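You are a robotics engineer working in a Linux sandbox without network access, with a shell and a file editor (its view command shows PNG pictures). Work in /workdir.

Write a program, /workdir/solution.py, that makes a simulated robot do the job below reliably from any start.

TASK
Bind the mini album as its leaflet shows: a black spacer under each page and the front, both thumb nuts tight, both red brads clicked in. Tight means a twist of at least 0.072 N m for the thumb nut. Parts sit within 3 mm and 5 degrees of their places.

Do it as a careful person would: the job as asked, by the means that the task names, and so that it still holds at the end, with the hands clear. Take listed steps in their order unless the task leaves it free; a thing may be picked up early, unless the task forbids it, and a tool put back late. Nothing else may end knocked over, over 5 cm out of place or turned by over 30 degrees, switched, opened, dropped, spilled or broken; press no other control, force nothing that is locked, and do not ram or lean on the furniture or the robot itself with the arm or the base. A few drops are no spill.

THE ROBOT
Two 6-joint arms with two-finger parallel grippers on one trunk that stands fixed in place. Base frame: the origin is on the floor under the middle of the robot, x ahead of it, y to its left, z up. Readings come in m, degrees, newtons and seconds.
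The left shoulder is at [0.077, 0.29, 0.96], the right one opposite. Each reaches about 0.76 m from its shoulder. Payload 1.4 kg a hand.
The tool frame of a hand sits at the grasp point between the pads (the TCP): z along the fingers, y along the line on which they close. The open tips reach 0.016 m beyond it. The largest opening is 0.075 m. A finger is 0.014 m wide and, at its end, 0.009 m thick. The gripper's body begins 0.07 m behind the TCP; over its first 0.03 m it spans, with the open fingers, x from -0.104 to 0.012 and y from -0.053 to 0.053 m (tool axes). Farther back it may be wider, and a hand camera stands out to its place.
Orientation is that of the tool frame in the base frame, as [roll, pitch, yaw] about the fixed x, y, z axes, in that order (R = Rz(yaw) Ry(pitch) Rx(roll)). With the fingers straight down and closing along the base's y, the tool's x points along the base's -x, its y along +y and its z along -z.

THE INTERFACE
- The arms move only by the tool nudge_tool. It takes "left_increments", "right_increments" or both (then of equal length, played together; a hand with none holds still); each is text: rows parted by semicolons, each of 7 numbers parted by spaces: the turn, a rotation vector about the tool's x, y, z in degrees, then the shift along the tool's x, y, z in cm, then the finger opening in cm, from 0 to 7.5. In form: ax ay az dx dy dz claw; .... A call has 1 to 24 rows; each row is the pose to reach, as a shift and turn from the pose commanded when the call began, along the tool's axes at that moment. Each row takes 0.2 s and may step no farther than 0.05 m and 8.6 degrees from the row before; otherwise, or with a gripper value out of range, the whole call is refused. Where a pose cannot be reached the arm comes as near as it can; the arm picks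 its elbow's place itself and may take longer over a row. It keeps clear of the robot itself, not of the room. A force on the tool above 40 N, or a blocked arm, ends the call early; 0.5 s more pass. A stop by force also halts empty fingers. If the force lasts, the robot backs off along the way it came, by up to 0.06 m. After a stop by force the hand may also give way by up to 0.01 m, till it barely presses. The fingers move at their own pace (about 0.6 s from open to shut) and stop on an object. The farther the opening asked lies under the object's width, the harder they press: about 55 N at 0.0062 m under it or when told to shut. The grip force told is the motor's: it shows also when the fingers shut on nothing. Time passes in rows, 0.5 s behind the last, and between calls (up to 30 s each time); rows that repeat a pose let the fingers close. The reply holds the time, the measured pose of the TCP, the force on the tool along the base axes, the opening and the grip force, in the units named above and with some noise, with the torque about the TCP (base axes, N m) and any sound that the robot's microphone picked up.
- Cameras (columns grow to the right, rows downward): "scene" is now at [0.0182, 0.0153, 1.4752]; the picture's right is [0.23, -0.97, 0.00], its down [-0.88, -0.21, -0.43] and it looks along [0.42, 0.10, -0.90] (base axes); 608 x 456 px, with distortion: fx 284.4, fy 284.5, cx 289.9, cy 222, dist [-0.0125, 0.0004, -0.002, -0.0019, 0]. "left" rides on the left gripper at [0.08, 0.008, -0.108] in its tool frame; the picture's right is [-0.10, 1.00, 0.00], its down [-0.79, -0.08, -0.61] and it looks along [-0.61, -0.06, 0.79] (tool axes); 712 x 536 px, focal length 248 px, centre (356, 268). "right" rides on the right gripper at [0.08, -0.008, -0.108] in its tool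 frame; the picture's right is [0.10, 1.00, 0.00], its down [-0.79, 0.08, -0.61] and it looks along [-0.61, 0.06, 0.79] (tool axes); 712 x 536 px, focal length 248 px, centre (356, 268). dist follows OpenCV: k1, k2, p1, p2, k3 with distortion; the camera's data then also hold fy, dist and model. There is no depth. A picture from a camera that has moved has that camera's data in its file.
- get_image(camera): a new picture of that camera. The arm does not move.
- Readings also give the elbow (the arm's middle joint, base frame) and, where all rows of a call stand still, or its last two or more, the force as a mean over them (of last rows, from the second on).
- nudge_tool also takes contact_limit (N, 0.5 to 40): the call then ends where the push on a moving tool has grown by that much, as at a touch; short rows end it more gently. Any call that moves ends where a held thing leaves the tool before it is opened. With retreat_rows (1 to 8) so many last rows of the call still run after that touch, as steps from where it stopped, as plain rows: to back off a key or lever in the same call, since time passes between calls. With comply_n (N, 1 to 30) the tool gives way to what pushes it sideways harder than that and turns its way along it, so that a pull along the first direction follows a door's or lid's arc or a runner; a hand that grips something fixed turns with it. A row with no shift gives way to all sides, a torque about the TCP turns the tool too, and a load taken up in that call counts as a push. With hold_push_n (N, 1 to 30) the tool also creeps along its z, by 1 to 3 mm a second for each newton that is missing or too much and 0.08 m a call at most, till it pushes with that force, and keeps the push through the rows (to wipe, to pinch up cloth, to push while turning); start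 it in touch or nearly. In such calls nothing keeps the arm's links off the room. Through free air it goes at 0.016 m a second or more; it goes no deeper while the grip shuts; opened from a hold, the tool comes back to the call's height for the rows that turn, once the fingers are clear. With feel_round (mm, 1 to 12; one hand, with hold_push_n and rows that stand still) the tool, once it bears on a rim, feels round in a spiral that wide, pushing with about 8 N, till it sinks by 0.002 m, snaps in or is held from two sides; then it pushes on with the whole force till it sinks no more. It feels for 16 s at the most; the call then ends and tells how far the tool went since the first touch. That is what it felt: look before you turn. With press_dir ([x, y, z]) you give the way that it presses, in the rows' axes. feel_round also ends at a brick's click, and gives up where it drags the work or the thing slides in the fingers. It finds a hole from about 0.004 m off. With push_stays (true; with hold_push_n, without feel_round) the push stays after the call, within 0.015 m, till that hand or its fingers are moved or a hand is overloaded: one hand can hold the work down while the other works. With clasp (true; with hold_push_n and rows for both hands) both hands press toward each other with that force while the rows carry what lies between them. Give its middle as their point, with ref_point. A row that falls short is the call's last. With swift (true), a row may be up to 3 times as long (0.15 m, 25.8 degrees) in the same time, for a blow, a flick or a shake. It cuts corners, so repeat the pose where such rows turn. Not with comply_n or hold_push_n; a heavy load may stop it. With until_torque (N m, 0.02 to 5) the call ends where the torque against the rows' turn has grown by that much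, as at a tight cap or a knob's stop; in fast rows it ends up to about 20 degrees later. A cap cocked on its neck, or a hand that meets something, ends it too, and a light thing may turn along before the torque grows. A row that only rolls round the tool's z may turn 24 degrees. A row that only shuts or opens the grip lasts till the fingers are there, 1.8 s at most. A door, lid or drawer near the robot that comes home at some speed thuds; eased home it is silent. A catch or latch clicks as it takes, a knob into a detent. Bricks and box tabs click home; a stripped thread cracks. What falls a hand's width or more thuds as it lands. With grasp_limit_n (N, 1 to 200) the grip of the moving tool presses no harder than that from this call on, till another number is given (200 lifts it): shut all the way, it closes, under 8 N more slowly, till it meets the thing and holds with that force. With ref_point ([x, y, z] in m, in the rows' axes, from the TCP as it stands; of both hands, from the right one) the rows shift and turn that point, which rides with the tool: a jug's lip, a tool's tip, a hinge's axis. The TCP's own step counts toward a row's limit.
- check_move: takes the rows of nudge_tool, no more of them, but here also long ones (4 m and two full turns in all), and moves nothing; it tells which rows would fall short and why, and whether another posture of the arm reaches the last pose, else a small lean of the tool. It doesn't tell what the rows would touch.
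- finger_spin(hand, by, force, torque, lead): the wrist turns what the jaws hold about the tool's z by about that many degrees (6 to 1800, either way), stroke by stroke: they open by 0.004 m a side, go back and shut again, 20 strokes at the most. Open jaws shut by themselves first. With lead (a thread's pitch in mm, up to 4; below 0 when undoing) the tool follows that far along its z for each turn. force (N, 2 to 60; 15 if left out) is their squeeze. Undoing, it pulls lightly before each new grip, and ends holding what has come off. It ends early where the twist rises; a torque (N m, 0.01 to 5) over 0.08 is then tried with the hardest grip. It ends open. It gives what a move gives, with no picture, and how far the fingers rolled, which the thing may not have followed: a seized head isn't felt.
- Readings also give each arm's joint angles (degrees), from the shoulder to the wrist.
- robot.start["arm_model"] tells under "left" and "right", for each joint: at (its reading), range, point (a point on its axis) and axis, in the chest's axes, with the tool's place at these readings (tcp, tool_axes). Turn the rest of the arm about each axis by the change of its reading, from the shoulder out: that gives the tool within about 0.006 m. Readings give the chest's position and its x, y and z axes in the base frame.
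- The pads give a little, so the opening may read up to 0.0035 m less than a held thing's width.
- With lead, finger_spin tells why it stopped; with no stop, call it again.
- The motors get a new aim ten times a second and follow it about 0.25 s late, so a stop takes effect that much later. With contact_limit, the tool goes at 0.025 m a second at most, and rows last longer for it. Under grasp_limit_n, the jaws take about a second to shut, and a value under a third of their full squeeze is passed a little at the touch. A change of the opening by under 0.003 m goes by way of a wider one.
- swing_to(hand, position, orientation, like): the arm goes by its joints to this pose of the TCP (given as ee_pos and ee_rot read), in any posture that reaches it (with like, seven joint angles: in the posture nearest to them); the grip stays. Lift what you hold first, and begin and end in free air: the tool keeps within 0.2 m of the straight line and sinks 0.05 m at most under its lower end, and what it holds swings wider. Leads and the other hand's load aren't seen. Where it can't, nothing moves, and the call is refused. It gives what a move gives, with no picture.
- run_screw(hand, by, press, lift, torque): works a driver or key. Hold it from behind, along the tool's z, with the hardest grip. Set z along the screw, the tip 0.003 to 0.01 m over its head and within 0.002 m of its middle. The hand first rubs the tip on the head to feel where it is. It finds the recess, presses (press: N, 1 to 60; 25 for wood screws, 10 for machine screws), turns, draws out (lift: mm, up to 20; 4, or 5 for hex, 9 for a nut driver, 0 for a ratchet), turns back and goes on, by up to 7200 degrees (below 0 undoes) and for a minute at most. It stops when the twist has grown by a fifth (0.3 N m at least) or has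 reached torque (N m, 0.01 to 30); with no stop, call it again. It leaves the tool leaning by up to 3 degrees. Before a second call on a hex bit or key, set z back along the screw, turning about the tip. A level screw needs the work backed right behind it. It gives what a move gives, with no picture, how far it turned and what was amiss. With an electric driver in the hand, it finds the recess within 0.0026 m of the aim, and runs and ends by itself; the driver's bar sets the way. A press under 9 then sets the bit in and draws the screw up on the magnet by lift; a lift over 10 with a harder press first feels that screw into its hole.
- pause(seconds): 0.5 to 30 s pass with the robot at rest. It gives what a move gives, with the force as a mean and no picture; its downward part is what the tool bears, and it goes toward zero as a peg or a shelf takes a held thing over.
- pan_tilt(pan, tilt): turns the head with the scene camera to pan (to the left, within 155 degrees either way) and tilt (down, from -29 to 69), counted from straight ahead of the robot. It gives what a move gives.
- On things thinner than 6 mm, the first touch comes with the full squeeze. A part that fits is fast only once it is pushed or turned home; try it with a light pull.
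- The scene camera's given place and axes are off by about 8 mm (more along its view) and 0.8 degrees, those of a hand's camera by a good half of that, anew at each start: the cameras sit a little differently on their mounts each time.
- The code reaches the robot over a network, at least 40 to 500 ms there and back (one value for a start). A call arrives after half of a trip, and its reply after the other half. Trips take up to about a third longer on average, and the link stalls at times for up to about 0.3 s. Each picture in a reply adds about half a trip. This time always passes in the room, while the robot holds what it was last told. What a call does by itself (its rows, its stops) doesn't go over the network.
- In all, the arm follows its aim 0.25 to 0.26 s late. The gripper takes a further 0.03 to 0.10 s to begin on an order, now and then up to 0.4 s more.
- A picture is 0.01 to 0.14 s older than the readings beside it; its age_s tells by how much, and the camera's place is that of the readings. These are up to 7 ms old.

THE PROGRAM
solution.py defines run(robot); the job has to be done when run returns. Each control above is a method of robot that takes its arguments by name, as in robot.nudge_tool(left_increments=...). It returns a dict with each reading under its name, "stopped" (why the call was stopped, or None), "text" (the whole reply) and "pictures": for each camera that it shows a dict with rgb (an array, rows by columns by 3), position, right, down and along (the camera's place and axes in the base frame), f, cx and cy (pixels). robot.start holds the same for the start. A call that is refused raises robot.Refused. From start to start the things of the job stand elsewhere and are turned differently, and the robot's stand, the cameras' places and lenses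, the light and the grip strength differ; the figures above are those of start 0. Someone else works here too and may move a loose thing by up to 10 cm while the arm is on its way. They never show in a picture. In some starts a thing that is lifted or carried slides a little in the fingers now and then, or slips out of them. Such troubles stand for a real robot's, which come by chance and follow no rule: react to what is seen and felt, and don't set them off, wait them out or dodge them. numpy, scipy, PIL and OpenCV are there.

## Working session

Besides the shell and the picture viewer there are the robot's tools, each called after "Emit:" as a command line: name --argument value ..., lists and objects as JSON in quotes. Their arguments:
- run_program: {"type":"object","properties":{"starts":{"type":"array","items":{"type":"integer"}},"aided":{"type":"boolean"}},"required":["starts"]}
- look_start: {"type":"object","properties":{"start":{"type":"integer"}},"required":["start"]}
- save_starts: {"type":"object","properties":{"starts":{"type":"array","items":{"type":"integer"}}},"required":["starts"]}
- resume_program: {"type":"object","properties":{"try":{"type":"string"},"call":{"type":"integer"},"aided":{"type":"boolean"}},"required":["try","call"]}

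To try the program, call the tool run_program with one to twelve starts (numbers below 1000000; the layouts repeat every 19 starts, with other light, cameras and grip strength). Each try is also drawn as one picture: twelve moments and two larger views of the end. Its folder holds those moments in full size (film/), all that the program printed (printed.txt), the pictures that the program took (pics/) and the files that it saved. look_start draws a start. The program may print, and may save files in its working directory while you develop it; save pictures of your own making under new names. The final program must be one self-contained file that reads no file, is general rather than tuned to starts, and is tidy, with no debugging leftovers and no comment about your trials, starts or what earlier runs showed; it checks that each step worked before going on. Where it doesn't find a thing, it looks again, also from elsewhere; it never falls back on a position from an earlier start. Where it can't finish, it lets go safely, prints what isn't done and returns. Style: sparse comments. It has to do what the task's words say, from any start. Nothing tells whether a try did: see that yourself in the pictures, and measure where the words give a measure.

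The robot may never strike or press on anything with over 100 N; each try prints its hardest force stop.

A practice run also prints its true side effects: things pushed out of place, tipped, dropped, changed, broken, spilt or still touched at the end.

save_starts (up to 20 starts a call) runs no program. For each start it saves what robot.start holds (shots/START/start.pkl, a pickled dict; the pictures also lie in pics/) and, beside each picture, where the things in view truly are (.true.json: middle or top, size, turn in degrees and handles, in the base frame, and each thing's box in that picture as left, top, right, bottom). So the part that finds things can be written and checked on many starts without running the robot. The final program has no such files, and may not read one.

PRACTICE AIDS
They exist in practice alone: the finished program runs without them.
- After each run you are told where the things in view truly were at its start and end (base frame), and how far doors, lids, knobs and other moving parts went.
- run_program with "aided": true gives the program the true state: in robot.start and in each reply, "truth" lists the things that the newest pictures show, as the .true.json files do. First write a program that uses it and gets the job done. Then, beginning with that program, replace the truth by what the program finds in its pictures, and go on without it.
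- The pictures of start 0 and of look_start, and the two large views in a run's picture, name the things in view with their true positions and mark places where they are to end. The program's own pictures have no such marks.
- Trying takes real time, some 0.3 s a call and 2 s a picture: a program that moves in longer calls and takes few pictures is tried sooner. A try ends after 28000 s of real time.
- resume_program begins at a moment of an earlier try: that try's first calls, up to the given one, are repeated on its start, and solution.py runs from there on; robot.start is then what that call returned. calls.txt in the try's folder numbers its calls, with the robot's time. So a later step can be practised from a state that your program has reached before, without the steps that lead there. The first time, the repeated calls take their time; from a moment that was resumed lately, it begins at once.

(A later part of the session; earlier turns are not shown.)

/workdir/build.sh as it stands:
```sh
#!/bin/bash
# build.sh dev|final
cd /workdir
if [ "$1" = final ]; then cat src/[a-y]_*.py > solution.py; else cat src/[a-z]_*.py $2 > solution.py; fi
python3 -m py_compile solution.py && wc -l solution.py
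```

```bash
cd /workdir && cat src/d_task.py
```

```text
# ---------------------------------------------------------------- the job

PAGES = ('blue', 'red', 'cream', 'green')       # the leaflet's order, from the back up
BITE = 4.5 * MM                                 # how far the fingertips reach below a sheet's top face
EMPTY, ON_EDGE = 1 * MM, 5 * MM                 # openings below which the fingers hold nothing, or a sheet by its faces
SHOULDER = 7 * MM                               # where a post widens, from its tip
PROBES = np.array([(0, 0), (0, 0), (0, 0), (-2.5, 0), (2.5, 0), (0, -1.5), (0, 1.5), (-1.5, 0), (1.5, 0)]) * MM
GOOD = .72                                      # share of an outline that has to be found
THREAD = 6 * 360 * DEG                          # how far a nut turns from where it takes hold
TIGHT = .155                                    # N m at the wrist, of which about .06 is friction
REACH = 103 * DEG                               # how far the wrist rolls either way on a nut


def lowest(hand):
    return apply(hand, np.array(box(-6, 6, 0, 0, TIP, TIP)) * MM)[:, 2].min()


def grip_pose(ahead, heading, tilt, height):
    """The hand in a thing's frame, its fingertips so far ahead of the middle and reaching down to a height."""
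    hand = hand_pose((0, 0, 0), heading, tilt)
    tips = apply(hand, (0, 0, TIP * MM))
    return moved(hand, (ahead * np.cos(heading) - tips[0], ahead * np.sin(heading) - tips[1], height - lowest(hand)))


class Part:
    def __init__(self, name, shapes, width, height):
        self.name, self.shapes, self.breadth = name, shapes, width
        self.height = height * MM               # of its frame over the table, as it is laid out
        self.T = self.home = self.fell = None
        self.barred, self.missed, self.refuted = [], [], []
        self.hold(width)

    def hold(self, width, room=18, middle=(0, 0, 0), endwise=False):
        """Sets where the fingers take it, and by how much wider they open."""
        self.width, self.opening = width * MM, min((width + room) * MM, OPEN)
        self.middle, self.endwise = np.array(middle) * MM, endwise


class Sheet(Part):
    """A flat part that goes on the posts."""

    def __init__(self, name, shapes, width, thickness):
        super().__init__(name, shapes, width, 13 + thickness)
        self.thickness = thickness * MM
        self.strip = name == 'spacer'
        self.top = (0, PANEL_Y, PANEL) if name in PAGES else (0, 0, 0)
        self.holes = np.array([(s * HOLE_X, 0 if self.strip else HOLE_Y, -thickness) for s in (-1, 1)]) * MM

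    def roll(self):
        return np.arcsin(self.T[2, 1])

    def hangs_over(self, goal):
        return norm(apply(inv(goal) @ self.T, self.holes)[:, :2] - self.holes[:, :2], axis=1).max() < 5 * MM

    def may_be(self, T):
        """Whether a sheet that is seen at a pose may be this one, whose place is roughly known."""
        along, across, _ = apply(inv(self.T), T[:3, 3])
        parallel = abs(np.sin(yaw_of(T) - yaw_of(self.T))) < .1
        return np.hypot(along / (2.5 if parallel else 1), across) < 14 * MM

    def lies_at(self, goal):
        gap = apply(inv(goal) @ self.T, self.holes)[:, 2].max() + self.thickness
        return gap < (3.2 if self.name == 'front' else 4.5) * MM

    def grips(self, _):
        """Ways to hold it clear of the rails it lies on, each with its cost."""
        tilts = (15, 20, 25, 30, 35) if self.strip else (-28, -22, -15, -10, 0, 10, 15, 20, 25, 30)
        offsets = (0, -22, 22, -40, 40) if self.strip else (0, -12, 12) + ((-24, 24) if self.middle.any() else (-48, 48, 55))
        off_middle = 1.5 if self.strip and self.fell is None else .4
        frame = pose(self.middle, (0 if self.width else -self.roll(), 0, self.endwise * 90 * DEG))
        for heading, tilt, offset in product((0, np.pi), tilts, offsets[:1] if self.endwise else offsets):
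            cost = abs(tilt - 10) * .4 + abs(offset) * off_middle + 8 * (offset > 20) + 35 * (tilt < -15)
            yield cost, frame @ grip_pose(offset * MM, heading, tilt * DEG, -BITE)


class Knob(Part):
    """A nut or a brad; its frame is in the middle of the face that it stands on."""

    def __init__(self, name, shapes, width, height, place, clear):
        super().__init__(name, shapes, width, height)
        self.place, self.clear = np.array(place) * MM, clear * MM
        self.doubt, self.upright, self.arm = None, False, None
        self.turned, self.misses = 0.0, 0

    def put(self, T, across, up):
        self.T, self.doubt = level(T[:3, 3], 0), np.diag([across, across, up]) ** 2

    def grips(self, bearing):
        for tilt in (0,) if self.upright else (0, 15, 20, 25, 30, 35, 40, 44, 47, 50, 52):
            for aside in (REACH / DEG - 4,) if self.upright else (0, -20, 20):
                ahead = 3 * MM if tilt else 0
                yield tilt * .5 + abs(aside) * .1, grip_pose(ahead, bearing + aside * DEG, tilt * DEG, self.clear)


class Job:
    def __init__(self, robot):
        self.robot = robot
        self.arms = [Arm(robot, 'right'), Arm(robot, 'left')]
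        self.album = self.table = self.block = None
        self.height, self.shaken = 0.0, False
        self.todo, self.done, self.vacant = [], [], []
        for name in PAGES + ('front',):
            shapes, thickness = (front_model(), COVER) if name == 'front' else (page_model(name), CARD)
            self.todo += [Sheet('spacer', spacer_model(), 16, STRIP), Sheet(name, shapes, 2 * HALF_WIDTH, thickness)]
        self.todo += [Knob('nut', nut_model(), 18, 0, (s * HOLE_X, HOLE_Y), 3) for s in (-1, 1)]
        self.todo += [Knob('brad', brad_model(), 14.4, BLOCK, (s * BRAD_X, BRAD_Y), 2.2) for s in (-1, 1)]

    def left(self, name):
        return [part for part in self.todo if part.name == name]

    def laid_out(self):
        return [part for part in self.todo if isinstance(part, Sheet) and part.T is not None]

    def seat(self, part):
        """A part's place on the album as it now stands."""
        if isinstance(part, Knob):
            return pose((*part.place, self.height))
        return pose((0, HOLE_Y * MM - part.holes[0, 1], self.height + part.thickness))

    def capped(self):
        return sum(part.name == 'nut' and part.arm is not None for part in self.done + self.todo)

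    def album_model(self):
        sheets = [part for part in self.done if isinstance(part, Sheet)]
        knobs = [part for part in self.done if isinstance(part, Knob)]
        holder, *back = back_model()
        closed = len(sheets) == 2 * len(PAGES) + 2
        model = [holder._replace(weight=.5 if closed else 1), *back]
        if len(sheets) > 2:
            model[1:] = [s._replace(side=0) for s in back]
        for sheet in sheets[:-2]:
            model += placed([sheet.shapes[0]._replace(side=0)], sheet.seat)
        for sheet in sheets[-2:]:
            model += placed(sheet.shapes, sheet.seat, 1 if sheet.name == 'front' else .2)
        model += posts(self.height / MM)[self.capped():]
        return model + [s for knob in knobs for s in placed(knob.shapes, knob.seat, .5)]

    # ------------------------------------------------------------ getting about

    def travel(self, arm, target, within=4 * MM):
        safe = self.album[2, 3] + (68 + 12 * (self.height > 28 * MM)) * MM
        if apart(arm.tool(), target) > 30 * MM or norm(turn_of(inv(arm.tool()) @ target)) > 15 * DEG:
            arm.rise(safe)
            high = arm.drawn_in(above(target, max(safe - target[2, 3], 0)))
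            arm.go(target if arm.solve(high) is None else high, 12 * MM)
        if arm.miss(target) > within:
            arm.go(target, within)

    def hover(self, arm, spot, heading, tilt):
        """Takes up a viewpoint, or the nearest one that the arm reaches."""
        inward = np.r_[arm.points[0, :2] - spot[:2], 0]
        poses = (hand_pose(spot + share * inward, heading, tilt) for share in np.arange(0, .4, .03))
        target = next((T for T in poses if arm.ease(T) > 7), None)
        if target is not None:
            self.travel(arm, target, 12 * MM)
        return arm.look(self.table)

    def park(self, arm):
        if not arm.parked:
            if self.album is not None:
                arm.rise(self.album[2, 3] + 110 * MM)
            aside = arm.chest @ hand_pose((.25, .37 if arm.side == 'left' else -.37, .04), 0)
            arm.go(arm.actual(arm.solve(aside, model=arm.nominal)), 20 * MM)
            arm.parked = True

    def use(self, arm):
        for other in self.arms:
            if other is not arm:
                self.park(other)
        arm.parked = False

    def fouls(self, part, hand):
        """Whether an open finger would come down on a post."""
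        column = np.array([(s * HOLE_X, HOLE_Y, z) for s in (-1, 1) for z in np.linspace(0, POST, 10)]) * MM
        x, y, z = apply(inv(hand) @ self.album, column).T
        up = TIP * MM - z
        beside = (abs(y) > part.width / 2 - 3 * MM) & (abs(y) < part.opening / 2 + 8 * MM + .2 * up)
        return np.any(beside & (up > -2 * MM) & (x < 12 * MM) & (x > -12 * MM - .8 * up))

    def hemmed(self, part, hand):
        """Whether the table, the album or the sheets over a fallen one leave the hand no room."""
        if isinstance(part, Knob) or self.hanging(part):
            return False
        body = hand_points(part.opening)
        if apply(hand, body[body[:, 2] < -25 * MM])[:, 2].min() < self.table + 12 * MM:
            return True
        sides = np.outer((-1, 1), (part.width / 2 / MM + 1, part.opening / 2 / MM + 3.5)).ravel()
        tips = apply(above(hand, BITE), np.array([(x, y, TIP) for x in (-6, 0, 6) for y in sides]) * MM)
        blocks = [(self.album, 78, 44.5, -2.5), (self.album, HALF_LENGTH + 1, HALF_WIDTH + 1, self.height / MM + .5)]
        if part.fell is not None:
            blocks += [(other.T, HALF_LENGTH + 2, other.breadth / 2 + 2, -5) for other in self.laid_out() if other is not part]
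        for T, length, width, top in blocks:
            x, y, z = apply(inv(T), tips).T / MM
            if np.any((abs(x) < length) & (abs(y) < width) & (z < top)):
                return True
        return False

    def plan(self, part, start, goals):
        """The cheapest way to carry a part from start to one of the goals: cost, arm, grip and goal."""
        def ease(T):
            return min(arm.ease(above(T @ grip, h), part.opening) for h in (0, 55 * MM))

        best = None
        options = [(cost + 6 * arm.parked + 12 * sum(apart(start @ grip, T) < 10 * MM for T in part.missed), arm, grip)
                   for arm in self.arms for cost, grip in part.grips(arm.bearing(start))]
        for cost, arm, grip in sorted(options, key=lambda option: option[0]):
            if best and cost + 4 > best[0]:
                break
            barred = any(arm is other and np.allclose(start @ grip, T, atol=.03) for other, T in part.barred)
            first = -1 if barred or self.fouls(part, start @ grip) or self.hemmed(part, start @ grip) else ease(start)
            if first < 3:
                continue
            for goal in goals:
                room = min(first, ease(goal))
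                if room > 3 and (best is None or cost + 200 / room < best[0]):
                    best = cost + 200 / room, arm, grip, goal
        return best

    # ------------------------------------------------------------ finding things

    def overview(self):
        for arm in self.arms:
            self.park(arm)
        picture = self.robot.get_image(camera='scene')['pictures']['scene']
        view = View(picture, camera_of(picture))
        view.hide([shape(box(0, PLATE_EDGE / MM, -400, 400, PLATE_TOP / MM, PLATE_TOP / MM), 'black')], self.arms[0].chest, 3)
        for arm in self.arms:
            view.hide([shape(box(-110, 110, -70, 70, -250, 20), 'black')], arm.tool())
        return view

    def find_album(self):
        """Gives the overview in which it was found."""
        middle = self.arms[0].chest[:3, 3] + (.42, 0, -.2)
        for pan in (None, 0, -25, 25):
            if pan is not None:
                self.robot.pan_tilt(pan=pan, tilt=62)
            view = self.overview().balance(middle, .25)
            starts = [search(view, back_model(), middle + (0, 0, z), .22, ALL_ROUND[::2], step=3 * MM)[0][1] for z in (-.04, 0, .04)]
            found = best_of(fit(view, back_model(), T @ flip, spread(15, 30, .3, 5), (5, 4, 3, 3, 2, 1.5))
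                            for T in starts for flip in FLIPS)
            if found.score > .5:
                self.set_album(found.T)
                return view
        raise Trouble('the album is not in view')

    def set_album(self, T):
        self.album = level(T[:3, 3], yaw_of(T))
        self.table = self.album[2, 3] - HOLDER_DEPTH * MM

    def plumb(self, eye):
        """The overview tells the album's distance poorly; a hand's camera, from well above, tells it better."""
        for arm in reversed(self.arms):
            with suppress(Trouble):
                self.use(arm)
                view = self.hover(arm, above(self.album, 135 * MM)[:3, 3], arm.bearing(self.album), 0)
                found = best_of(self.match_album(view, self.album @ flip) for flip in FLIPS)
                if found.score > GOOD:
                    ray = self.album[:3, 3] - eye
                    return self.set_album(moved(self.album, ray * (found.T - self.album)[2, 3] / ray[2]))

    def survey(self, view, name, middle, radius, least, on_album=False):
        """Looks for the missing parts of a name in a view, on the table or else on the album."""
        missing = [part for part in self.left(name) if part.T is None]
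        if not missing:
            return
        if not on_album:
            view.hide(self.album_model(), self.album)
        for part in self.todo:
            if part.T is not None and not part.name == name == 'brad':
                view.hide(part.shapes[:1], part.T)
        shapes, count = (block_model(len(self.left(name))), 1) if name == 'brad' else (missing[0].shapes, len(missing))
        height = self.album[2, 3] + self.height + PANEL * MM if on_album else self.table + missing[0].height
        places = spot(view, shapes, np.r_[middle, height], radius, count + 3, not on_album)
        places = [(merit * .4 ** sum(apart(T, R) < 35 * MM for R in missing[0].refuted), T) for merit, T in places]
        places = sorted(places, key=lambda place: -place[0])[:count]
        places = [T for merit, T in places if merit > max(least, .4 * places[0][0])]
        if name == 'brad' and places:
            self.set_block(places[0], 8 * MM)
        for part, T in zip(missing * (name != 'brad'), sorted(places, key=lambda T: -T[0, 3])):
            if isinstance(part, Knob):
                part.put(T, 10 * MM, 3 * MM)
            else:
                part.T = part.home = level(T[:3, 3], yaw_of(T))

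    def set_block(self, T, doubt):
        """Places the brads' block, and with it the brads: the nearer one first."""
        self.block = level(T[:3, 3], yaw_of(T))
        brads = self.left('brad')
< truncated lines 291-471 >
...ge')
            if abs(arm.width - part.width) > 4 * MM:
                arm.grip(part.opening)
                return False
            if target is None or abs((arm.tool() - target)[2, 3]) < 2.2 * MM:
                break
        arm.held = inv(arm.tool()) @ part.T
        arm.held[1, 3] -= apply(arm.held, part.middle)[1]
        return True

    def lift(self, arm):
        arm.go(above(arm.tool(), 12 * MM), tries=1, pace=8 * MM)

    def let_go(self, arm, part):
        if part.name != 'nut' or part.arm is None:
            arm.relax()
        arm.grip(arm.width + 10.4 * MM)
        arm.held = None
        arm.go(above(arm.tool(), 25 * MM), tries=1, pace=12 * MM)

    def lay_down(self, arm, part, goal):
        self.travel(arm, arm.drawn_in(above(goal @ inv(arm.held), 12 * MM)))
        with suppress(Trouble):
            self.sight_held(arm, part)
        hand = arm.drawn_in(goal @ inv(arm.held))
        self.reach(arm, hand, 2 * MM, 2 * MM, MM)
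        part.T = hand @ arm.held
        self.let_go(arm, part)

    def topple(self, arm, sheet):
        """Lets go of a sheet that has turned on edge in the fingers, over the rails and so far aslant that it falls flat."""
        poses = (sheet.home @ flip @ pose(turn=(lean * DEG, 0, 0)) for flip in FLIPS for lean in (-30, 30))
        hand = arm.drawn_in(max((above(T @ inv(arm.held), 7 * MM) for T in poses), key=arm.ease))
        self.travel(arm, arm.drawn_in(above(hand, 12 * MM)))
        self.reach(arm, hand, 2 * MM, 2 * MM, 2 * MM)
        self.let_go(arm, sheet)
        sheet.T, sheet.fell = None, sheet.home[:2, 3]

    def feel(self, arm, contact, attempt, swing, force, ease_off=True):
        """One try at feeling a thing in; each attempt sways in another way."""
        sway = self.album[:3, :2].T[::1 if attempt % 2 else -1] * swing * (1, .7, 1.25)[attempt % 3]
        arm.feel(contact, sway, force, attempt * np.array([2.4, 3.9]), ease_off)

    # ------------------------------------------------------------ the sheets

    def approach(self, arm, sheet, grip):
        """Brings the open fingers close over a sheet; False if it does not lie as it was thought to."""
        self.use(arm)
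        arm.claw = sheet.opening
        self.travel(arm, arm.drawn_in(above(sheet.T @ grip, 45 * MM)))
        before = sheet.T
        tries = ((22, 12, 0), (0, 0, 0), (22, 12, -14), (22, 12, 18), (130, 90, 0), (130, 90, -14))
        if not self.sight(arm, sheet, tries[:6 if sheet.fell is None else 4]):
            sheet.barred += [(arm, sheet.T @ grip)] * (sheet.fell is not None)
            self.lose(sheet)
            return False
        hand = sheet.T @ grip
        if apart(before, sheet.T) > 30 * MM or abs(wrap(yaw_of(before) - yaw_of(sheet.T))) > 15 * DEG:
            return False
        if arm.ease(hand, sheet.opening, 5.5 * MM) < 1:
            sheet.missed.append(hand)
            return False
        if self.hemmed(sheet, hand) or sheet.fell is not None and (self.hanging(sheet) or self.fouls(sheet, hand)):
            return False
        arm.go(above(hand, 14 * MM), 2 * MM, tries=2)
        before = sheet.T
        return self.sight(arm, sheet, ((0, 0, 0), (12, 8, 0))) and apart(before, sheet.T) < 8 * MM

    def touch_down(self, arm, sheet, hand):
        """Lowers the fingertips beside a sheet until they meet what it lies on."""
        self.reach(arm, above(hand, BITE), 2 * MM, 2 * MM, 2 * MM)
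        if (arm.tool() - hand)[2, 3] > BITE + 5 * MM:
            raise Trouble('something is in the way of the fingers')
        arm.press(above(hand, BITE - max(sheet.thickness, sheet.middle[2])), 1.5)

    def take(self, arm, sheet, grip):
        try:
            if not self.approach(arm, sheet, grip):
                return False
            hand, low = sheet.T @ grip, sheet.T[2, 3] < self.table + 8 * MM or sheet.fell is not None
            sheet.missed.append(hand)
            if low:
                self.touch_down(arm, sheet, hand)
            else:
                self.reach(arm, hand, 2.5 * MM, 1.5 * MM, MM)
            if self.seize(arm, sheet, None if low else hand):
                sheet.missed = []
            return not sheet.missed
        except Trouble:
            sheet.barred.append((arm, sheet.T @ grip))
            if arm.reply['stopped']:
                self.lose(sheet)
            raise

    def drag(self, sheet):
        """Draws a sheet a little way into the open, or down its slope, with the fingertips on top of it."""
        at_album = np.all(abs(apply(inv(self.album), sheet.T[:3, 3])[:2]) < (.115, .075))
        steep = lean_of(sheet.T) > 20 * DEG and not sheet.strip
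        shift = sheet.T[:3, 2] if steep else ((sheet.home if at_album else self.album) - sheet.T)[:3, 3]
        shift = shift * (1, 1, 0) * 24 * MM / max(norm(shift[:2]), MM)
        sheet.hold(0, 4, sheet.top)
        way = self.plan(sheet, sheet.T, [moved(sheet.T, shift)])
        if way is None:
            self.lose(sheet)
            raise Trouble('the %s lies out of reach' % sheet.name)
        _, arm, grip, _ = way
        if self.approach(arm, sheet, grip):
            top = above(sheet.T @ grip, BITE)
            self.reach(arm, above(top, 3 * MM), 2 * MM, 2 * MM, 2 * MM)
            arm.play(between(arm.tool(), top, 6) + between(top, moved(top, shift), 16), np.minimum(np.arange(22) * .6, 3.5))
            arm.relax()
            self.lift(arm)
            sheet.T, sheet.fell, sheet.missed = None, sheet.T[:2, 3], []

    def bring_home(self, sheet):
        """Lays a fallen sheet back on the rails. A page is best taken by its raised picture, which needs no room."""
        holds = [(sheet.breadth, 9)]
        if sheet.name in PAGES:
            across, endwise = (PANEL_WIDTH, 9, sheet.top), (PANEL_LENGTH, 9, sheet.top, True)
            holds = [endwise, across] if abs(sheet.roll()) > 31 * DEG else [across] + holds
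        spare = [T for T in self.vacant if not sheet.strip]
        for hold, places in product(holds[len(sheet.missed) // 2:], ([sheet.home], spare)):
            sheet.hold(*hold)
            way = self.plan(sheet, sheet.T, [T @ flip for T in places for flip in FLIPS])
            if way:
                _, arm, grip, goal = way
                if self.take(arm, sheet, grip):
                    sheet.T, sheet.fell = goal, None
                    self.lift(arm)
                    self.lay_down(arm, sheet, goal)
                return
        self.drag(sheet)

    def hole_offsets(self, arm, sheet):
        """From the posts' tips to the underside of the holes."""
        holes = apply(inv(self.album) @ arm.tool() @ arm.held, sheet.holes)
        return holes[np.argsort(holes[:, 0])] - np.array([(s * HOLE_X, HOLE_Y, POST) for s in (-1, 1)]) * MM

    def thread(self, arm, sheet, goal):
        """Lowers a sheet over the posts' tips, past their shoulders and down to the stack."""
        def hand(depth, aside=(0, 0)):
            return moved(goal, self.album[:3, :3] @ (*aside, POST * MM - self.height - depth)) @ inv(arm.held)

        if not sheet.hangs_over(goal):
            self.travel(arm, hand(-14 * MM, (0, (-12 if sheet.strip else -22) * MM)))
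            self.check(arm, sheet)
            arm.go(hand(-4 * MM), tries=1, pace=15 * MM)
        self.check(arm, sheet)
        floor = self.album[2, 3] + self.height + (PANEL * MM if sheet.strip else 0) + 1.2 * MM
        trim, along = np.zeros((2, 2))
        force, deepest, stalled = 2.2, -1.0, 0
        for attempt in range(30):
            off = self.hole_offsets(arm, sheet)
            depth, aside = -off[:, 2].mean(), off[:, :2].mean(0)
            on_tips = depth < .8 * MM
            bottom = min(POST * MM - self.height, lowest(hand(0)) - floor)
            stalled += 1
            if depth > 2.5 * MM and abs(off[:, :2]).max() < 4.5 * MM:
                sheet.T = arm.tool() @ arm.held
            if depth > deepest + 2 * MM:
                force, deepest, stalled = 2.2, depth, 0
            elif arm.reply[arm.side + '_wrist_force'][2] < 4:
                force = min(force + .7, 4 if on_tips else 6)
            yielding = aside - aside.clip(-2 * MM, 2 * MM)
            if abs(off[:, :2] * (on_tips, 1)).max() > 4.5 * MM and off[:, 2].min() < MM:
                arm.go(above(arm.tool(), 5 * MM - off[:, 2].min()), tries=1, pace=8 * MM)
                deepest = -1.0
            elif on_tips and stalled > 11:
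                raise Trouble('the %s does not find the posts' % sheet.name)
            elif on_tips:
                trim = np.clip(trim - .4 * (aside - along) * (attempt > 0 and depth > -3 * MM), -2 * MM, 2 * MM)
                along = np.array([(0, 0, 0, -2.5, 0, 2.5)[stalled % 6] * MM, 0])
                self.feel(arm, hand(-MM, trim + along), attempt, 2.5 * MM, force)
            elif stalled > (4 if depth > min(bottom - 4 * MM, SHOULDER + 6 * MM) else len(PROBES) - 1):
                break
            elif depth < min(SHOULDER + 2.3 * MM, bottom):
                sink = np.clip(SHOULDER, depth, depth + 4 * MM) if stalled < 2 else depth - MM
                contact = hand(sink, yielding + PROBES[stalled])
                self.feel(arm, contact, attempt, 2.5 * MM, force, depth < SHOULDER + MM)
            elif depth < bottom - 2.5 * MM:
                arm.press(hand(bottom, yielding), force - 2.2, 10)
            else:
                break
            self.check(arm, sheet)
        else:
            raise Trouble('the %s does not go down the posts' % sheet.name)
        self.let_go(arm, sheet)

    def seated(self, arm, sheet, goal):
        """Sees whether a sheet that was let go lies in its place."""
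        view = arm.look(self.table)
        found = fit(view, sheet.shapes, goal, spread(1, 3, 2, .5), (8, 6, 4, 3, 2, 1.5))
        for lift, angle in ((6, 0), (4, 5), (4, -5), (14, 0), (POST - SHOULDER / MM - self.height / MM, 0)):
            if found.score < GOOD + .1:
                guess = above(goal, lift * MM) @ pose(turn=(0, angle * DEG, 0))
                other = fit(view, sheet.shapes, guess, spread(1, 5, 3, .5), (8, 6, 4, 3, 2, 1.5))
                found = other if other.score > found.score + .08 else found
        relative = inv(view.camera) @ found.T
        view.hide(sheet.shapes, found.T)
        self.sight_album(arm, view)
        sheet.T = view.camera @ relative
        return found.score < GOOD or sheet.lies_at(goal)

    def seats(self, sheet):
        seat = self.album @ self.seat(sheet)
        return [seat, seat @ HALF_TURN] if sheet.strip else [seat]

    def hanging(self, sheet):
        return [goal for goal in self.seats(sheet) if sheet.hangs_over(goal)]

    def route(self, sheet):
        """The way to the posts, or else to a place on the rails from which there is a good one; and which of the two."""
        way = self.plan(sheet, sheet.T, self.hanging(sheet) or self.seats(sheet))
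        if way is None or way[0] > 50 and not self.hanging(sheet):
            stops = [T @ flip for T in self.vacant if .05 < apart(T, sheet.T) < .15 for flip in FLIPS]
            onward = [self.plan(sheet, T, self.seats(sheet)) for T in stops]
            detour = self.plan(sheet, sheet.T, [T for T, then in zip(stops, onward) if then and then[0] < 50])
            if detour:
                return detour, False
        if way is None:
            self.lose(sheet)
            raise Trouble('the %s lies out of reach' % sheet.name)
        return way, True

    def bind(self, sheet):
        hanging = self.hanging(sheet)
        if hanging and sheet.lies_at(hanging[0]):
            return True
        if sheet.fell is not None and not hanging and (apart(sheet.T, sheet.home) > 15 * MM or lean_of(sheet.T) > 5 * DEG):
            self.bring_home(sheet)
            return False
        sheet.fell = None
        sheet.hold(sheet.breadth)
        (_, arm, grip, goal), direct = self.route(sheet)
        if not self.take(arm, sheet, grip):
            return False
        if not hanging:
            sheet.home = sheet.T
            self.vacant += [sheet.T] * (direct and not sheet.strip)
            self.lift(arm)
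        if not direct:
            self.lay_down(arm, sheet, goal)
            return False
        self.thread(arm, sheet, goal)
        return self.seated(arm, sheet, goal)

    # ------------------------------------------------------------ the back in its holder

    def find_back(self, arm, turn):
        """The pose of the back with all that lies on it, measured apart from the holder; None if that fails."""
        holder, *stack = self.album_model()
        top = pose((0, 0, self.height))
        stack = placed(stack, inv(top))
        bearing = arm.bearing(self.album) + turn
        arm.claw = OPEN
        view = self.hover(arm, apply(level(self.album[:3, 3], bearing), (25 * MM, 0, 95 * MM + self.height)), bearing, 0)
        found = best_of(measure(view, stack, self.album @ top, radius * MM, 24) for radius in (0, 12, 35))
        found = settle(view, stack, found)
        relative = inv(view.camera) @ found.T @ inv(top)
        view.hide(stack, found.T)
        base = settle(view, [holder], measure(view, [holder], self.album))
        if min(found.score, base.score) < GOOD:
            return None
        arm.learn(view, base, self.album)
        return view.camera @ relative

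    def shift_back(self, arm, back, goal, attempt):
        """Lifts the back a little by one of its posts, and feels it in at the goal."""
        point = np.array([HOLE_X * (-1) ** attempt, HOLE_Y, max(self.height / MM + 4, POST - 18)]) * MM
        heading = arm.bearing(self.album) - yaw_of(self.album)
        here, there = (level(apply(T, point), yaw_of(T)) @ grip_pose(0, heading, 0, 0) for T in (back, goal))
        arm.claw = 20 * MM
        self.travel(arm, above(here, 24 * MM))
        self.reach(arm, here, 1.5 * MM, 1.5 * MM, 1.5 * MM)
        arm.grip(0, 25)
        if arm.width > 1.5 * MM:
            there = there @ pose((inv(here) @ arm.tool())[:3, 3] * (1, 0, 1))
            arm.go(above(arm.tool(), 5 * MM), tries=1, pace=5 * MM)
            arm.go(above(there, 4 * MM), 1.5 * MM, pace=5 * MM, tries=3)
            self.feel(arm, there, attempt, 1.5 * MM, 1.5)
            arm.relax()
        arm.grip(20 * MM)
        arm.go(above(arm.tool(), 25 * MM), tries=1, pace=12 * MM)

    def true_up(self):
        """Sees to it that the back lies between the holder's corners."""
        arm = self.arms[0]
        self.use(arm)
        feet = np.array([(s * HOLE_X, HOLE_Y, 0) for s in (-1, 1)]) * MM
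        for attempt, turn in enumerate((0, 0, -50, 0, 50, 0)):
            back = self.find_back(arm, turn * DEG)
            if back is None:
                continue
            aside = norm((apply(back, feet) - apply(self.album, feet))[:, :2], axis=1).max()
            if aside < 2.8 * MM or aside + np.clip((back - self.album)[2, 3], 0, 2 * MM) < 4.4 * MM:
                break
            self.shift_back(arm, back, self.album, attempt)
        self.shaken = False
```

```bash
cd /workdir && r=036_start267; n=$(grep -n "SPOIL" runs/$r/trace.txt | sed -n 2p | cut -d: -f1); tail -n +$((n-3)) runs/$r/trace.txt | grep -v "learn\|walnut\|lock\| o[0-9]" | sed 's/  */ /g; s/\[ /[/g; s/ \]/]/g' | cut -c1-170 | head -70; echo; r=036_start272;  n=$(grep -n "40 N" runs/$r/trace.txt | head -1 | cut -d: -f1); tail -n +$((n-30)) runs/$r/trace.txt | grep -v "learn\|walnut\|lock\| o[0-9]" | sed 's/  */ /g; s/\[ /[/g; s/ \]/]/g' | cut -c1-200 | head -40
```

```text
 1141 go -> [667. -114. 778.] x3 off [3.81 0.85 5.6] [0.42 -1.28 -0.16] F [10.7, 4.6, -0.5] w 32.4
 1144 grip -> w 0.0 f 40.4
 1145 grip -> w 31.7 f 0.0
 1145 ==== SPOIL 17.552538980036594 0.0317
 1145 click_in ==== brad call 617
 1145 plan -> brad w14 cost 28 right grip [-8. -3. 18.] tilt 47
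 1148 go -> [672. -113. 845.] x2 off [-1.83 -0.32 -5.01] [0.1 0.33 0.19] F [3.2, 0.7, -1.5] w 31.7
 1150 go -> [668. -117. 845.] x1 off [0.05 0.79 4.04] [-0.07 -0.24 -0.05] F [7.4, 2.9, -1.7] w 31.7
 1152 go -> [668. -117. 822.] x2 off [0.8 0.99 -0.99] [-0.04 0.09 0.22] F [13.2, 3.2, -1.5] w 31.7
 1152 sight_knob -> True [671.3 -125.7 761.3] yaw 0.0 lean 0.0 sd [1.19 0.47 0.69]
 1154 go -> [663. -128. 797.] x1 off [0.39 -2.25 -0.06] [-0.25 0.25 -0.55] F [5.8, -0.1, -2.0] w 31.7
 1154 sight_knob -> True [671.8 -125.5 760.] yaw 0.0 lean 0.0 sd [1.06 0.47 0.49]
 1156 go -> [663. -128. 784.] x1 off [-0.72 -0.59 -3.59] [-0.29 0.35 -0.03] F [-2.4, -1.3, -0.1] w 31.7
 1156 sight_knob -> True [671.7 -125.2 759.3] yaw 0.0 lean 0.0 sd [1. 0.46 0.38]
 1159 go -> [663. -128. 777.] x2 off [0.4 0.29 0.27] [0.21 -0.23 -0.06] F [0.0, 0.5, 0.5] w 31.7
 1159 sight_knob -> True [671.5 -125.6 759.3] yaw 0.0 lean 0.0 sd [0.97 0.44 0.33]
 1165 go -> [658. -130. 778.] x4 off [-1.04 0.06 -0.95] [0.07 0.15 -0.06] F [-2.5, 0.4, 0.4] w 31.7
 1166 grip -> w 13.0 f 51.9
 1168 go -> [657. -130. 790.] x1 off [0.04 0.11 -2.05] [-0.21 0.36 0.34] F [1.8, -0.1, -1.3] w 13.0
 1168 enter brad
 1169 go -> [657. -130. 845.] x1 off [0.69 -1.05 -1.17] [-0. 0. 0.] F [3.0, 0.1, -1.7] w 13.0
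 1172 go -> [375. -67. 845.] x1 off [-0.47 3.54 0.87] [0.72 -0.4 -0.28] F [4.0, 2.5, -1.5] w 13.0
 1174 TEXT stopped in row 3 (right hand): the held thing left the tool; the commanded pose is now the measured one
 1174 STOPPED stopped in row 3 (right hand): the held thing left the tool; the commanded pose is now the measured one
 1174 go TROUBLE the right arm was stopped: stopped in row 3 (right hand): the held thing left the tool; the commanded pose is now the measured one
 1174 enter TROUBLE the right arm was stopped: stopped in row 3 (right hand): the held thing left the tool; the commanded pose is now the measured one
 1174 click_in TROUBLE the right arm was stopped: stopped in row 3 (right hand): the held thing left the tool; the commanded pose is now the measured one
 1174 recover brad
 1175 grip -> w 0.3 f 40.1
 1176 go -> [374. -70. 845.] x1 off [2.94 1.13 6.09] [0.5 -0.39 -0.13] F [1.9, 2.4, -1.7] w 0.3
 1176 recover -> None
 1176 find brad
 1179 go -> [309. -124. 910.] x1 off [-2.6 1.69 0.25] [0.36 -0.35 -0.1] F [1.1, 1.8, -0.6] w 75.0
 1179 survey -> brad None
 1183 go -> [231. -373. 1004.] x1 off [0.06 -1.62 1.55] [-0.4 -0.08 0.43] F [-1.0, 2.0, -2.1] w 75.0
 1183 survey -> brad [633.7 -64.1 760.8] yaw 0.0 lean 0.0
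 1183 find -> [633.7 -64.1 760.8] yaw 0.0 lean 0.0
 1183 click_in ==== brad call 644
 1183 plan -> brad w14 cost 31 right grip [-7. -3. 18.] tilt 40
 1190 go -> [627. -67. 845.] x1 off [4.02 1.49 -3.95] [0.48 0.4 -0.82] F [-4.3, -2.0, -0.3] w 32.5
 1191 go -> [627. -67. 824.] x1 off [-2.84 -0.78 -0.78] [-0.21 0.37 0.67] F [1.7, 1.1, -0.2] w 32.5
 1191 sight_knob -> False [633.7 -64.1 760.8] yaw 0.0 lean 0.0 sd [10. 10. 5.]
 1191 find brad
 1196 go -> [624. -68. 845.] x1 off [0.62 0.65 -0.61] [-0.14 -0.06 0.17] F [-4.5, -2.6, -1.7] w 74.6
 1199 go -> [309. -124. 910.] x1 off [-0.63 2.27 3.44] [0.59 -0.66 0.42] F [1.9, 0.2, 0.4] w 74.6
 1199 survey -> brad None
 1202 go -> [550. -98. 910.] x1 off [-0.04 -5.39 -7.72] [-0.63 0.71 -0.6] F [-12.9, -4.9, -2.0] w 74.6
 1202 survey -> brad None
 1205 go -> [420. -92. 910.] x1 off [-0.53 3.13 -0.34] [0.23 -0.38 0.26] F [2.5, 1.2, 1.2] w 74.6
 1205 survey -> brad None
 1208 go -> [295. -89. 910.] x1 off [1.37 0.34 2.46] [0.23 -0.15 0.3] F [1.5, 1.1, -0.1] w 74.6
 1208 survey -> brad None
 1212 go -> [231. -373. 1004.] x1 off [-3.09 -4.63 3.87] [-0.7 -0.17 -0.37] F [2.0, 0.3, 0.8] w 74.6
 1212 survey -> brad None
 1217 go -> [477. -158. 910.] x1 off [0.32 5.44 -4.39] [0.49 1.03 -0.4] F [-2.9, -1.2, -0.5] w 74.6
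 1217 survey -> brad None
 1220 go -> [313. -241. 910.] x1 off [1.11 -4.52 0.64] [-0.02 -1.07 0.47] F [1.5, 1.3, 0.9] w 74.6
 1220 survey -> brad None
 1224 go -> [231. -373. 1004.] x1 off [-0.91 3.9 0.8] [-0.4 -0.24 -0.26] F [-1.2, 0.8, -0.8] w 74.6
 1227 go -> [384. 115. 910.] x1 off [0.28 -1.87 -0.11] [-0.2 0.26 -0.25] F [-0.3, 0.8, 0.5] w 75.0
 1227 survey -> brad None
 1229 go -> [255. 128. 910.] x1 off [-0.24 -0.78 1.45] [-0.1 -0.8 -0.57] F [-0.9, 0.2, 0.2] w 75.0
 1229 survey -> brad None
 1232 go -> [315. 250. 910.] x1 off [-0.06 1.67 -2.3] [0.16 0.68 0.55] F [-3.7, 0.8, -0.8] w 75.0
 1232 survey -> brad None
 1236 go -> [237. 376. 1003.] x1 off [-0.73 1.64 -0.49] [0.05 0.02 -0.34] F [-1.3, -2.2, -2.5] w 75.0
 1238 go -> [245. -117. 910.] x1 off [-4.34 -3.76 -2.89] [0.13 1.43 -0.54] F [-0.9, 0.4, 0.9] w 74.6
 1238 survey -> brad None
 1238 find -> None
 1238 find brad

 1272 go -> [335. 3. 834.] x2 off [-0.43 0.09 -3.4] [0.01 -0.04 -0.01] F [3.3, 4.4, -1.7] w 0.0
 1272 knob_height -> -0.49 hand [-0.07 0.07 24.34] head -0
 1272 push_home -> True
 1272 click_in ==== brad call 652
 1272 plan -> brad w14 cost 23 right grip [-6. -2. 19.] tilt 35
 1274 go -> [335. 3. 839.] x1 off [0.61 0.56 0.62] [-0.1 0.1 0.11] F [0.4, 0.0, -1.6] w 32.0
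 1277 go -> [652. -131. 839.] x1 off [0.3 1.8 -1.13] [0.43 -0.33 0.43] F [-7.0, -1.1, -1.3] w 32.0
 1280 go -> [652. -131. 816.] x2 off [1.11 -0.34 1.05] [0.04 0.18 -0.13] F [-0.8, -0.7, 0.1] w 32.0
 1280 sight_knob -> True [650.8 -128.5 751.4] yaw 0.0 lean 0.0 sd [0.94 0.48 0.83]
 1283 go -> [645. -130. 788.] x2 off [-0.93 -0.8 -0.69] [-0.22 0.2 -0.12] F [-0.8, 0.4, 1.4] w 32.0
 1283 sight_knob -> True [650.9 -128.4 751.1] yaw 0.0 lean 0.0 sd [0.92 0.43 0.65]
 1285 go -> [645. -130. 777.] x1 off [0.28 -2.19 -0.94] [0.3 -0.18 -0.13] F [0.9, 0.4, 0.1] w 32.0
 1285 sight_knob -> True [650.4 -127.7 751.6] yaw 0.0 lean 0.0 sd [0.9 0.43 0.54]
 1293 go -> [644. -129. 770.] x5 off [0.58 0. -0.84] [-0.01 0.05 -0.04] F [-3.3, -0.8, 1.8] w 32.0
 1293 sight_knob -> True [650.6 -127.9 751.4] yaw 0.0 lean 0.0 sd [0.9 0.42 0.49]
 1295 grip -> w 21.5 f 0.0
 1298 go -> [646. -134. 771.] x2 off [3.62 -0.61 3.23] [0.27 -0.81 -0.24] F [3.3, -0.6, 1.1] w 21.6
 1301 TEXT stopped in row 1 (right hand): the force on the tool passed its limit at 40 N (the readings are from after the stop); the commanded pose is now the measured one
 1301 STOPPED stopped in row 1 (right hand): the force on the tool passed its limit at 40 N (the readings are from after the stop); the commanded pose is now the measured one
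 1301 grip TROUBLE the right arm was stopped: stopped in row 1 (right hand): the force on the tool passed its limit at 40 N (the readings are from after the stop); the commanded pose is now the measur
 1301 click_in TROUBLE the right arm was stopped: stopped in row 1 (right hand): the force on the tool passed its limit at 40 N (the readings are from after the stop); the commanded pose is now the me
 1301 recover brad
 1302 grip -> w 31.9 f 0.2
 1304 go -> [652. -132. 839.] x2 off [-3.16 -0.51 -8.65] [-0.19 1.1 0.02] F [0.6, -0.7, -1.9] w 31.9
 1304 recover -> None
 1304 find brad
 1305 go -> [649. -133. 839.] x1 off [0.32 0.06 2.24] [-0. 0.1 -0.03] F [-1.0, 0.0, -0.1] w 75.0
 1307 go -> [564. -153. 905.] x1 off [-2.53 -0.52 -5.86] [-0.58 0.48 0.38] F [3.0, 0.4, -0.9] w 75.0
 1307 survey -> brad [660.4 -126.4 751.8] yaw 0.0 lean 0.0
 1307 find -> [660.4 -126.4 751.8] yaw 0.0 lean 0.0
 1307 click_in ==== brad call 678
 1307 plan -> brad w14 cost 24 right grip [-7. -2. 18.] tilt 40
 1311 go -> [653. -128. 839.] x1 off [1.16 -0.2 4.7] [0.3 -0.34 -0.26] F [-10.8, -3.4, 1.8] w 32.3
 1312 go -> [653. -128. 815.] x1 off [0.02 0.22 -0.31] [-0.24 0.24 0.04] F [0.1, -0.6, 1.7] w 32.3
 1312 sight_knob -> True [660.6 -124.9 750.7] yaw 0.0 lean 0.0 sd [1.08 0.5 0.77]
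 1314 go -> [654. -127. 787.] x1 off [-1.09 0.55 -2.21] [-0.09 -0.04 0.2] F [-5.1, -1.4, 1.8] w 32.3
 1314 sight_knob -> True [660.5 -124.5 751.] yaw 0.0 lean 0.0 sd [1.01 0.46 0.58]
 1316 go -> [653. -127. 776.] x1 off [0.39 -0.49 -0.16] [0.06 0.3 -0.23] F [-4.2, -0.4, -0.1] w 32.3
 1316 sight_knob -> True [660.4 -124.5 751.2] yaw 0.0 lean 0.0 sd [0.98 0.44 0.49]
 1318 go -> [653. -127. 770.] x1 off [0.85 -0.07 -0.29] [0.18 -0.18 -0.11] F [1.3, 0.6, 1.0] w 32.3
```

```bash
cd /workdir && sed -n 286,475p src/d_task.py
```

```text
    def set_block(self, T, doubt):
        """Places the brads' block, and with it the brads: the nearer one first."""
        self.block = level(T[:3, 3], yaw_of(T))
        brads = self.left('brad')
        places = [self.block @ pose((x * MM, 0, 0)) for x in (-BLOCK_X, BLOCK_X)[:len(brads)]]
        for brad, place in zip(brads, sorted(places, key=lambda T: norm(T[:2, 3] - self.arms[0].points[0, :2]))):
            brad.put(place, doubt, doubt / 2)

    def scan(self, part, middle, radius, on_album=False):
        """Looks for a missing part round a place, with the camera of the nearer hand if it gets there."""
        if part.T is not None:
            return
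        for arm in sorted(self.arms, key=lambda arm: norm(middle - arm.points[0, :2])):
            bearing = arm.bearing(level((*middle, 0), 0))
            room = np.clip((norm(middle - arm.points[0, :2]) - .26) / .09, -.5, 1)
            place = np.r_[middle - .09 * room * np.array([np.cos(bearing), np.sin(bearing)]), self.table + .16]
            try:
                self.use(arm)
                arm.claw = OPEN
                view = self.hover(arm, place, bearing, 25 * DEG * max(room, 0))
            except Trouble as trouble:
                print(trouble)
                continue
            self.survey(view, part.name, middle, radius, .15, on_album)
            return

    def find_fallen(self, sheet, turn):
        """Looks steeply down on the place where a sheet fell, and on those round it."""
        others = [other for other in self.laid_out() if other.name == sheet.name]
        for shift in np.array([(0, 0), (-70, 0), (0, 80), (0, -80), (70, 0)]) * MM:
            middle = level((*sheet.fell + shift, self.table + 18 * MM), 0)
            arm = min(self.arms, key=lambda arm: norm(middle[:2, 3] - arm.points[0, :2]))
            self.use(arm)
            arm.claw = OPEN
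            view = self.hover(arm, middle[:3, 3] + (0, 0, .1), arm.bearing(middle) + turn, 0)
            for T in find_aslant(view, sheet.shapes, middle[:3, 3], .1):
                x, y, z = apply(inv(self.album), T[:3, 3]) / MM
                floor = self.height / MM - 1 if abs(x) < HALF_LENGTH and abs(y) < 38 else -HOLDER_DEPTH - 6
                lies = lean_of(T) < (45 if sheet.strip else 60) * DEG and floor < z < POST + 12
                if lies and not any(other.may_be(T) for other in others):
                    sheet.T = T
                    return

    def find(self, part, attempt):
        """Looks for a missing part where it fell or lay, on the album, and then all over the table."""
        album = self.album[:2, 3]
        if part.fell is not None and isinstance(part, Sheet):
            return self.find_fallen(part, (0, 0, 35, -35)[attempt % 4] * DEG)
        if part.fell is not None:
            self.scan(part, part.fell, .14)
            if norm(part.fell - album) < .15 and part.name == 'nut':
                self.scan(part, album, .09, True)
        for middle in np.linspace(part.refuted[-1][:2, 3], album, 3) if part.refuted else ():
            self.scan(part, middle, .14)
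        if part.T is None and len(part.refuted) < 4:
            self.survey(self.overview().balance(self.album[:3, 3], .25), part.name, album, .42, .05)
        for shift in ((.2, -.1), (0, -.2), (.1, .1), (-.1, .15), (-.05, .28), (-.13, -.1)):
            self.scan(part, album + shift, .16)

    def lose(self, part):
        part.refuted.append(part.T)
        part.T = None

    # ------------------------------------------------------------ measuring

    def match_album(self, view, guess):
        """The album in a view of an arm whose errors are not yet known."""
        model = self.album_model()
        found = measure(view, model, guess, 50 * MM)
        for lift in (18, -18, 36, -36):
            if found.score < GOOD + .1:
                found = best_of([found, measure(view, model, above(guess, lift * MM), 50 * MM)])
        return settle(view, model, found)

    def calibrate(self, arm):
        """Views of the album from several sides tell the arm's errors."""
        self.use(arm)
        arm.claw = OPEN
        bearing = arm.bearing(self.album)
        views = []
        for ahead, aside, height, turn, tilt in ((0, 0, 120, 0, 0), (-20, 40, 90, 75, 15), (60, 0, 95, 0, 25),
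                                                 (-20, -40, 90, -75, 15), (-40, 0, 85, 0, 0)):
            place = apply(level(self.album[:3, 3], bearing), np.array([ahead, aside, height]) * MM)
            views.append(self.hover(arm, place, bearing + turn * DEG, tilt * DEG))
        flips = FLIPS[:1] if any(a.calibrated for a in self.arms) else FLIPS
        first = best_of(self.match_album(views[0], self.album @ flip) for flip in flips)
        shift = (first.T - self.album)[:3, 3] * (first.score > GOOD)
        if first.score > GOOD + .15:
            flips = [flip for flip in flips if abs(wrap(yaw_of(first.T) - yaw_of(self.album @ flip))) < 90 * DEG]
        trials = [[self.match_album(view, moved(self.album @ flip, shift)) for view in views] for flip in flips]
        side = int(np.argmax([sum(f.score for f in fits) for fits in trials]))
        good = [(view, found) for view, found in zip(views, trials[side]) if found.score > GOOD]
        if len(good) < 3 or not arm.seat_camera(views):
            return
        self.album = self.album @ flips[side]
        for view, found in good:
            arm.forget(0)
            arm.learn(view, found, self.album)
        arm.calibrated, arm.grey = True, np.median([view.grey for view in views], axis=0)

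    def sight_album(self, arm, view):
        model = self.album_model()
        found = settle(view, model, fit(view, model, self.album, spread(3, 3, .3, .4), (7, 5, 4, 3, 2, 1.5)))
        if found.score < GOOD and found.seen > 200:
            found = best_of([found, settle(view, model, measure(view, model, self.album, 15 * MM, 4))])
        good = found.score > GOOD - .1 and (found.seen > 200 or norm((found.T - self.album)[:3, 3]) < 4 * MM)
        if good:
            arm.learn(view, found, self.album)
        return good

    def recognise(self, view, shapes, guess, tries):
        """The true pose of a long part near the guess, sought within growing radii, turns and other heights."""
        for radius, turn, lift in tries:
            flips = FLIPS if radius else FLIPS[:1]
            found = best_of(measure(view, shapes, above(guess @ flip, lift * MM), radius * MM, turn) for flip in flips)
            if found.score > GOOD and found.seen > 80 and agreement(view, shapes, found.T) > .6:
                return settle(view, shapes, found).T
        return None

    def sight(self, arm, sheet, tries):
        view = arm.look(self.table)
        if self.height and apart(sheet.T, self.album) > 70 * MM:
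            view.hide(self.album_model(), self.album)
        found = self.recognise(view, sheet.shapes, sheet.T, tries)
        if found is not None:
            flipped = sheet.strip and abs(wrap(yaw_of(found) - yaw_of(sheet.T))) > 90 * DEG
            sheet.T = found @ HALF_TURN if flipped else found
            if not face_up(view, sheet.shapes, found):
                raise Trouble('the %s lies face down' % sheet.name)
        return found is not None

    def sight_held(self, arm, part):
        """Measures how the part sits in the fingers, and gives the view with the part masked."""
        view = arm.look(self.table)
        if abs(arm.width - part.width) > 5 * MM:
            raise Trouble('the %s is not in the fingers' % part.name)
        guess = arm.tool() @ arm.held
        if isinstance(part, Knob):
            sunk, _ = lock_on(view, part.shapes, guess, upward(-7 * MM, 3 * MM))
            found = fit(view, part.shapes, sunk, spread(.1, 1, .3, .1), (3, 2, 1.5))
            slip = found.T[2, 3] - guess[2, 3]
            if abs(slip) > MM:
                arm.held = inv(arm.tool()) @ above(guess, slip)
            if part.name == 'brad' and arm.width > part.width - .5 * MM:     # askew, it holds the fingers apart
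                found = tipped(view, part.shapes, sunk, yaw_of(arm.tool()))
                if lean_of(inv(guess) @ found.T) > 11 * DEG:
                    arm.held = inv(arm.tool()) @ found.T
        else:
            found = measure(view, part.shapes, guess)
            for x, angle in ((0, 6), (0, -6), (6, 0), (-6, 0), (0, 14), (0, -14), (12, 0), (-12, 0)):
                if found.score < GOOD + .05:
                    found = best_of([found, measure(view, part.shapes, guess @ pose((x * MM, 0, 0), (0, angle * DEG, 0)))])
            as_expected = np.all(abs(twist(inv(guess) @ found.T)) < spread(4, 4, 4, 4))
            if found.score < GOOD - (.25 if as_expected else .1):
                raise Trouble('the %s is not seen in the fingers' % part.name)
            arm.held = inv(arm.tool()) @ found.T
        view.hide(part.shapes, found.T)
        return view

    def check(self, arm, part):
        return self.sight_album(arm, self.sight_held(arm, part))

    # ------------------------------------------------------------ handling

    def reach(self, arm, target, across, below, over):
        def there():
            off = (arm.tool() - target)[:3, 3]
            return norm(off[:2]) < across and -below < off[2] < over

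        arm.go(target, tries=8, until=there)
        arm.relax()

    def seize(self, arm, part, target=None):
        """Shuts the fingers on a part, anew if the hand has crept up or down from its target meanwhile."""
        wary = isinstance(part, Sheet) and target is None       # a poor grip, shut all the way, would turn a sheet over
        for again in range(4):
            if again:
                arm.grip(part.opening)
                self.reach(arm, target, 1.5 * MM, MM, MM)
            arm.grip(part.width - 5.5 * MM if wary else 0, 50)
            if wary and abs(arm.width - part.width) < 4 * MM:
                arm.grip(0)
            if part.name == 'spacer' and EMPTY < arm.width < ON_EDGE:
                arm.held = inv(arm.tool()) @ part.T
                raise Trouble('the spacer has turned on edge')
            if abs(arm.width - part.width) > 4 * MM:
                arm.grip(part.opening)
                return False
            if target is None or abs((arm.tool() - target)[2, 3]) < 2.2 * MM:
```

```bash
cd /workdir && ./build.sh final && python3 lint.py; cp solution.py final_v12c.py; grep -n "print\|open(\|pickle\|truth" solution.py
```

```text
2009 solution.py
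unused globals ['run']
unknown attrs {'score', 'seen'}
unused methods set() unused attrs set()
1165:                print(trouble)
1962:                print(trouble)
1978:                    print(trouble)
1999:                print(trouble)
2007:        print(trouble)
2009:    print('Not done: ' + ', '.join(part.name for part in job.todo) if job.todo else 'The album is bound.')
```

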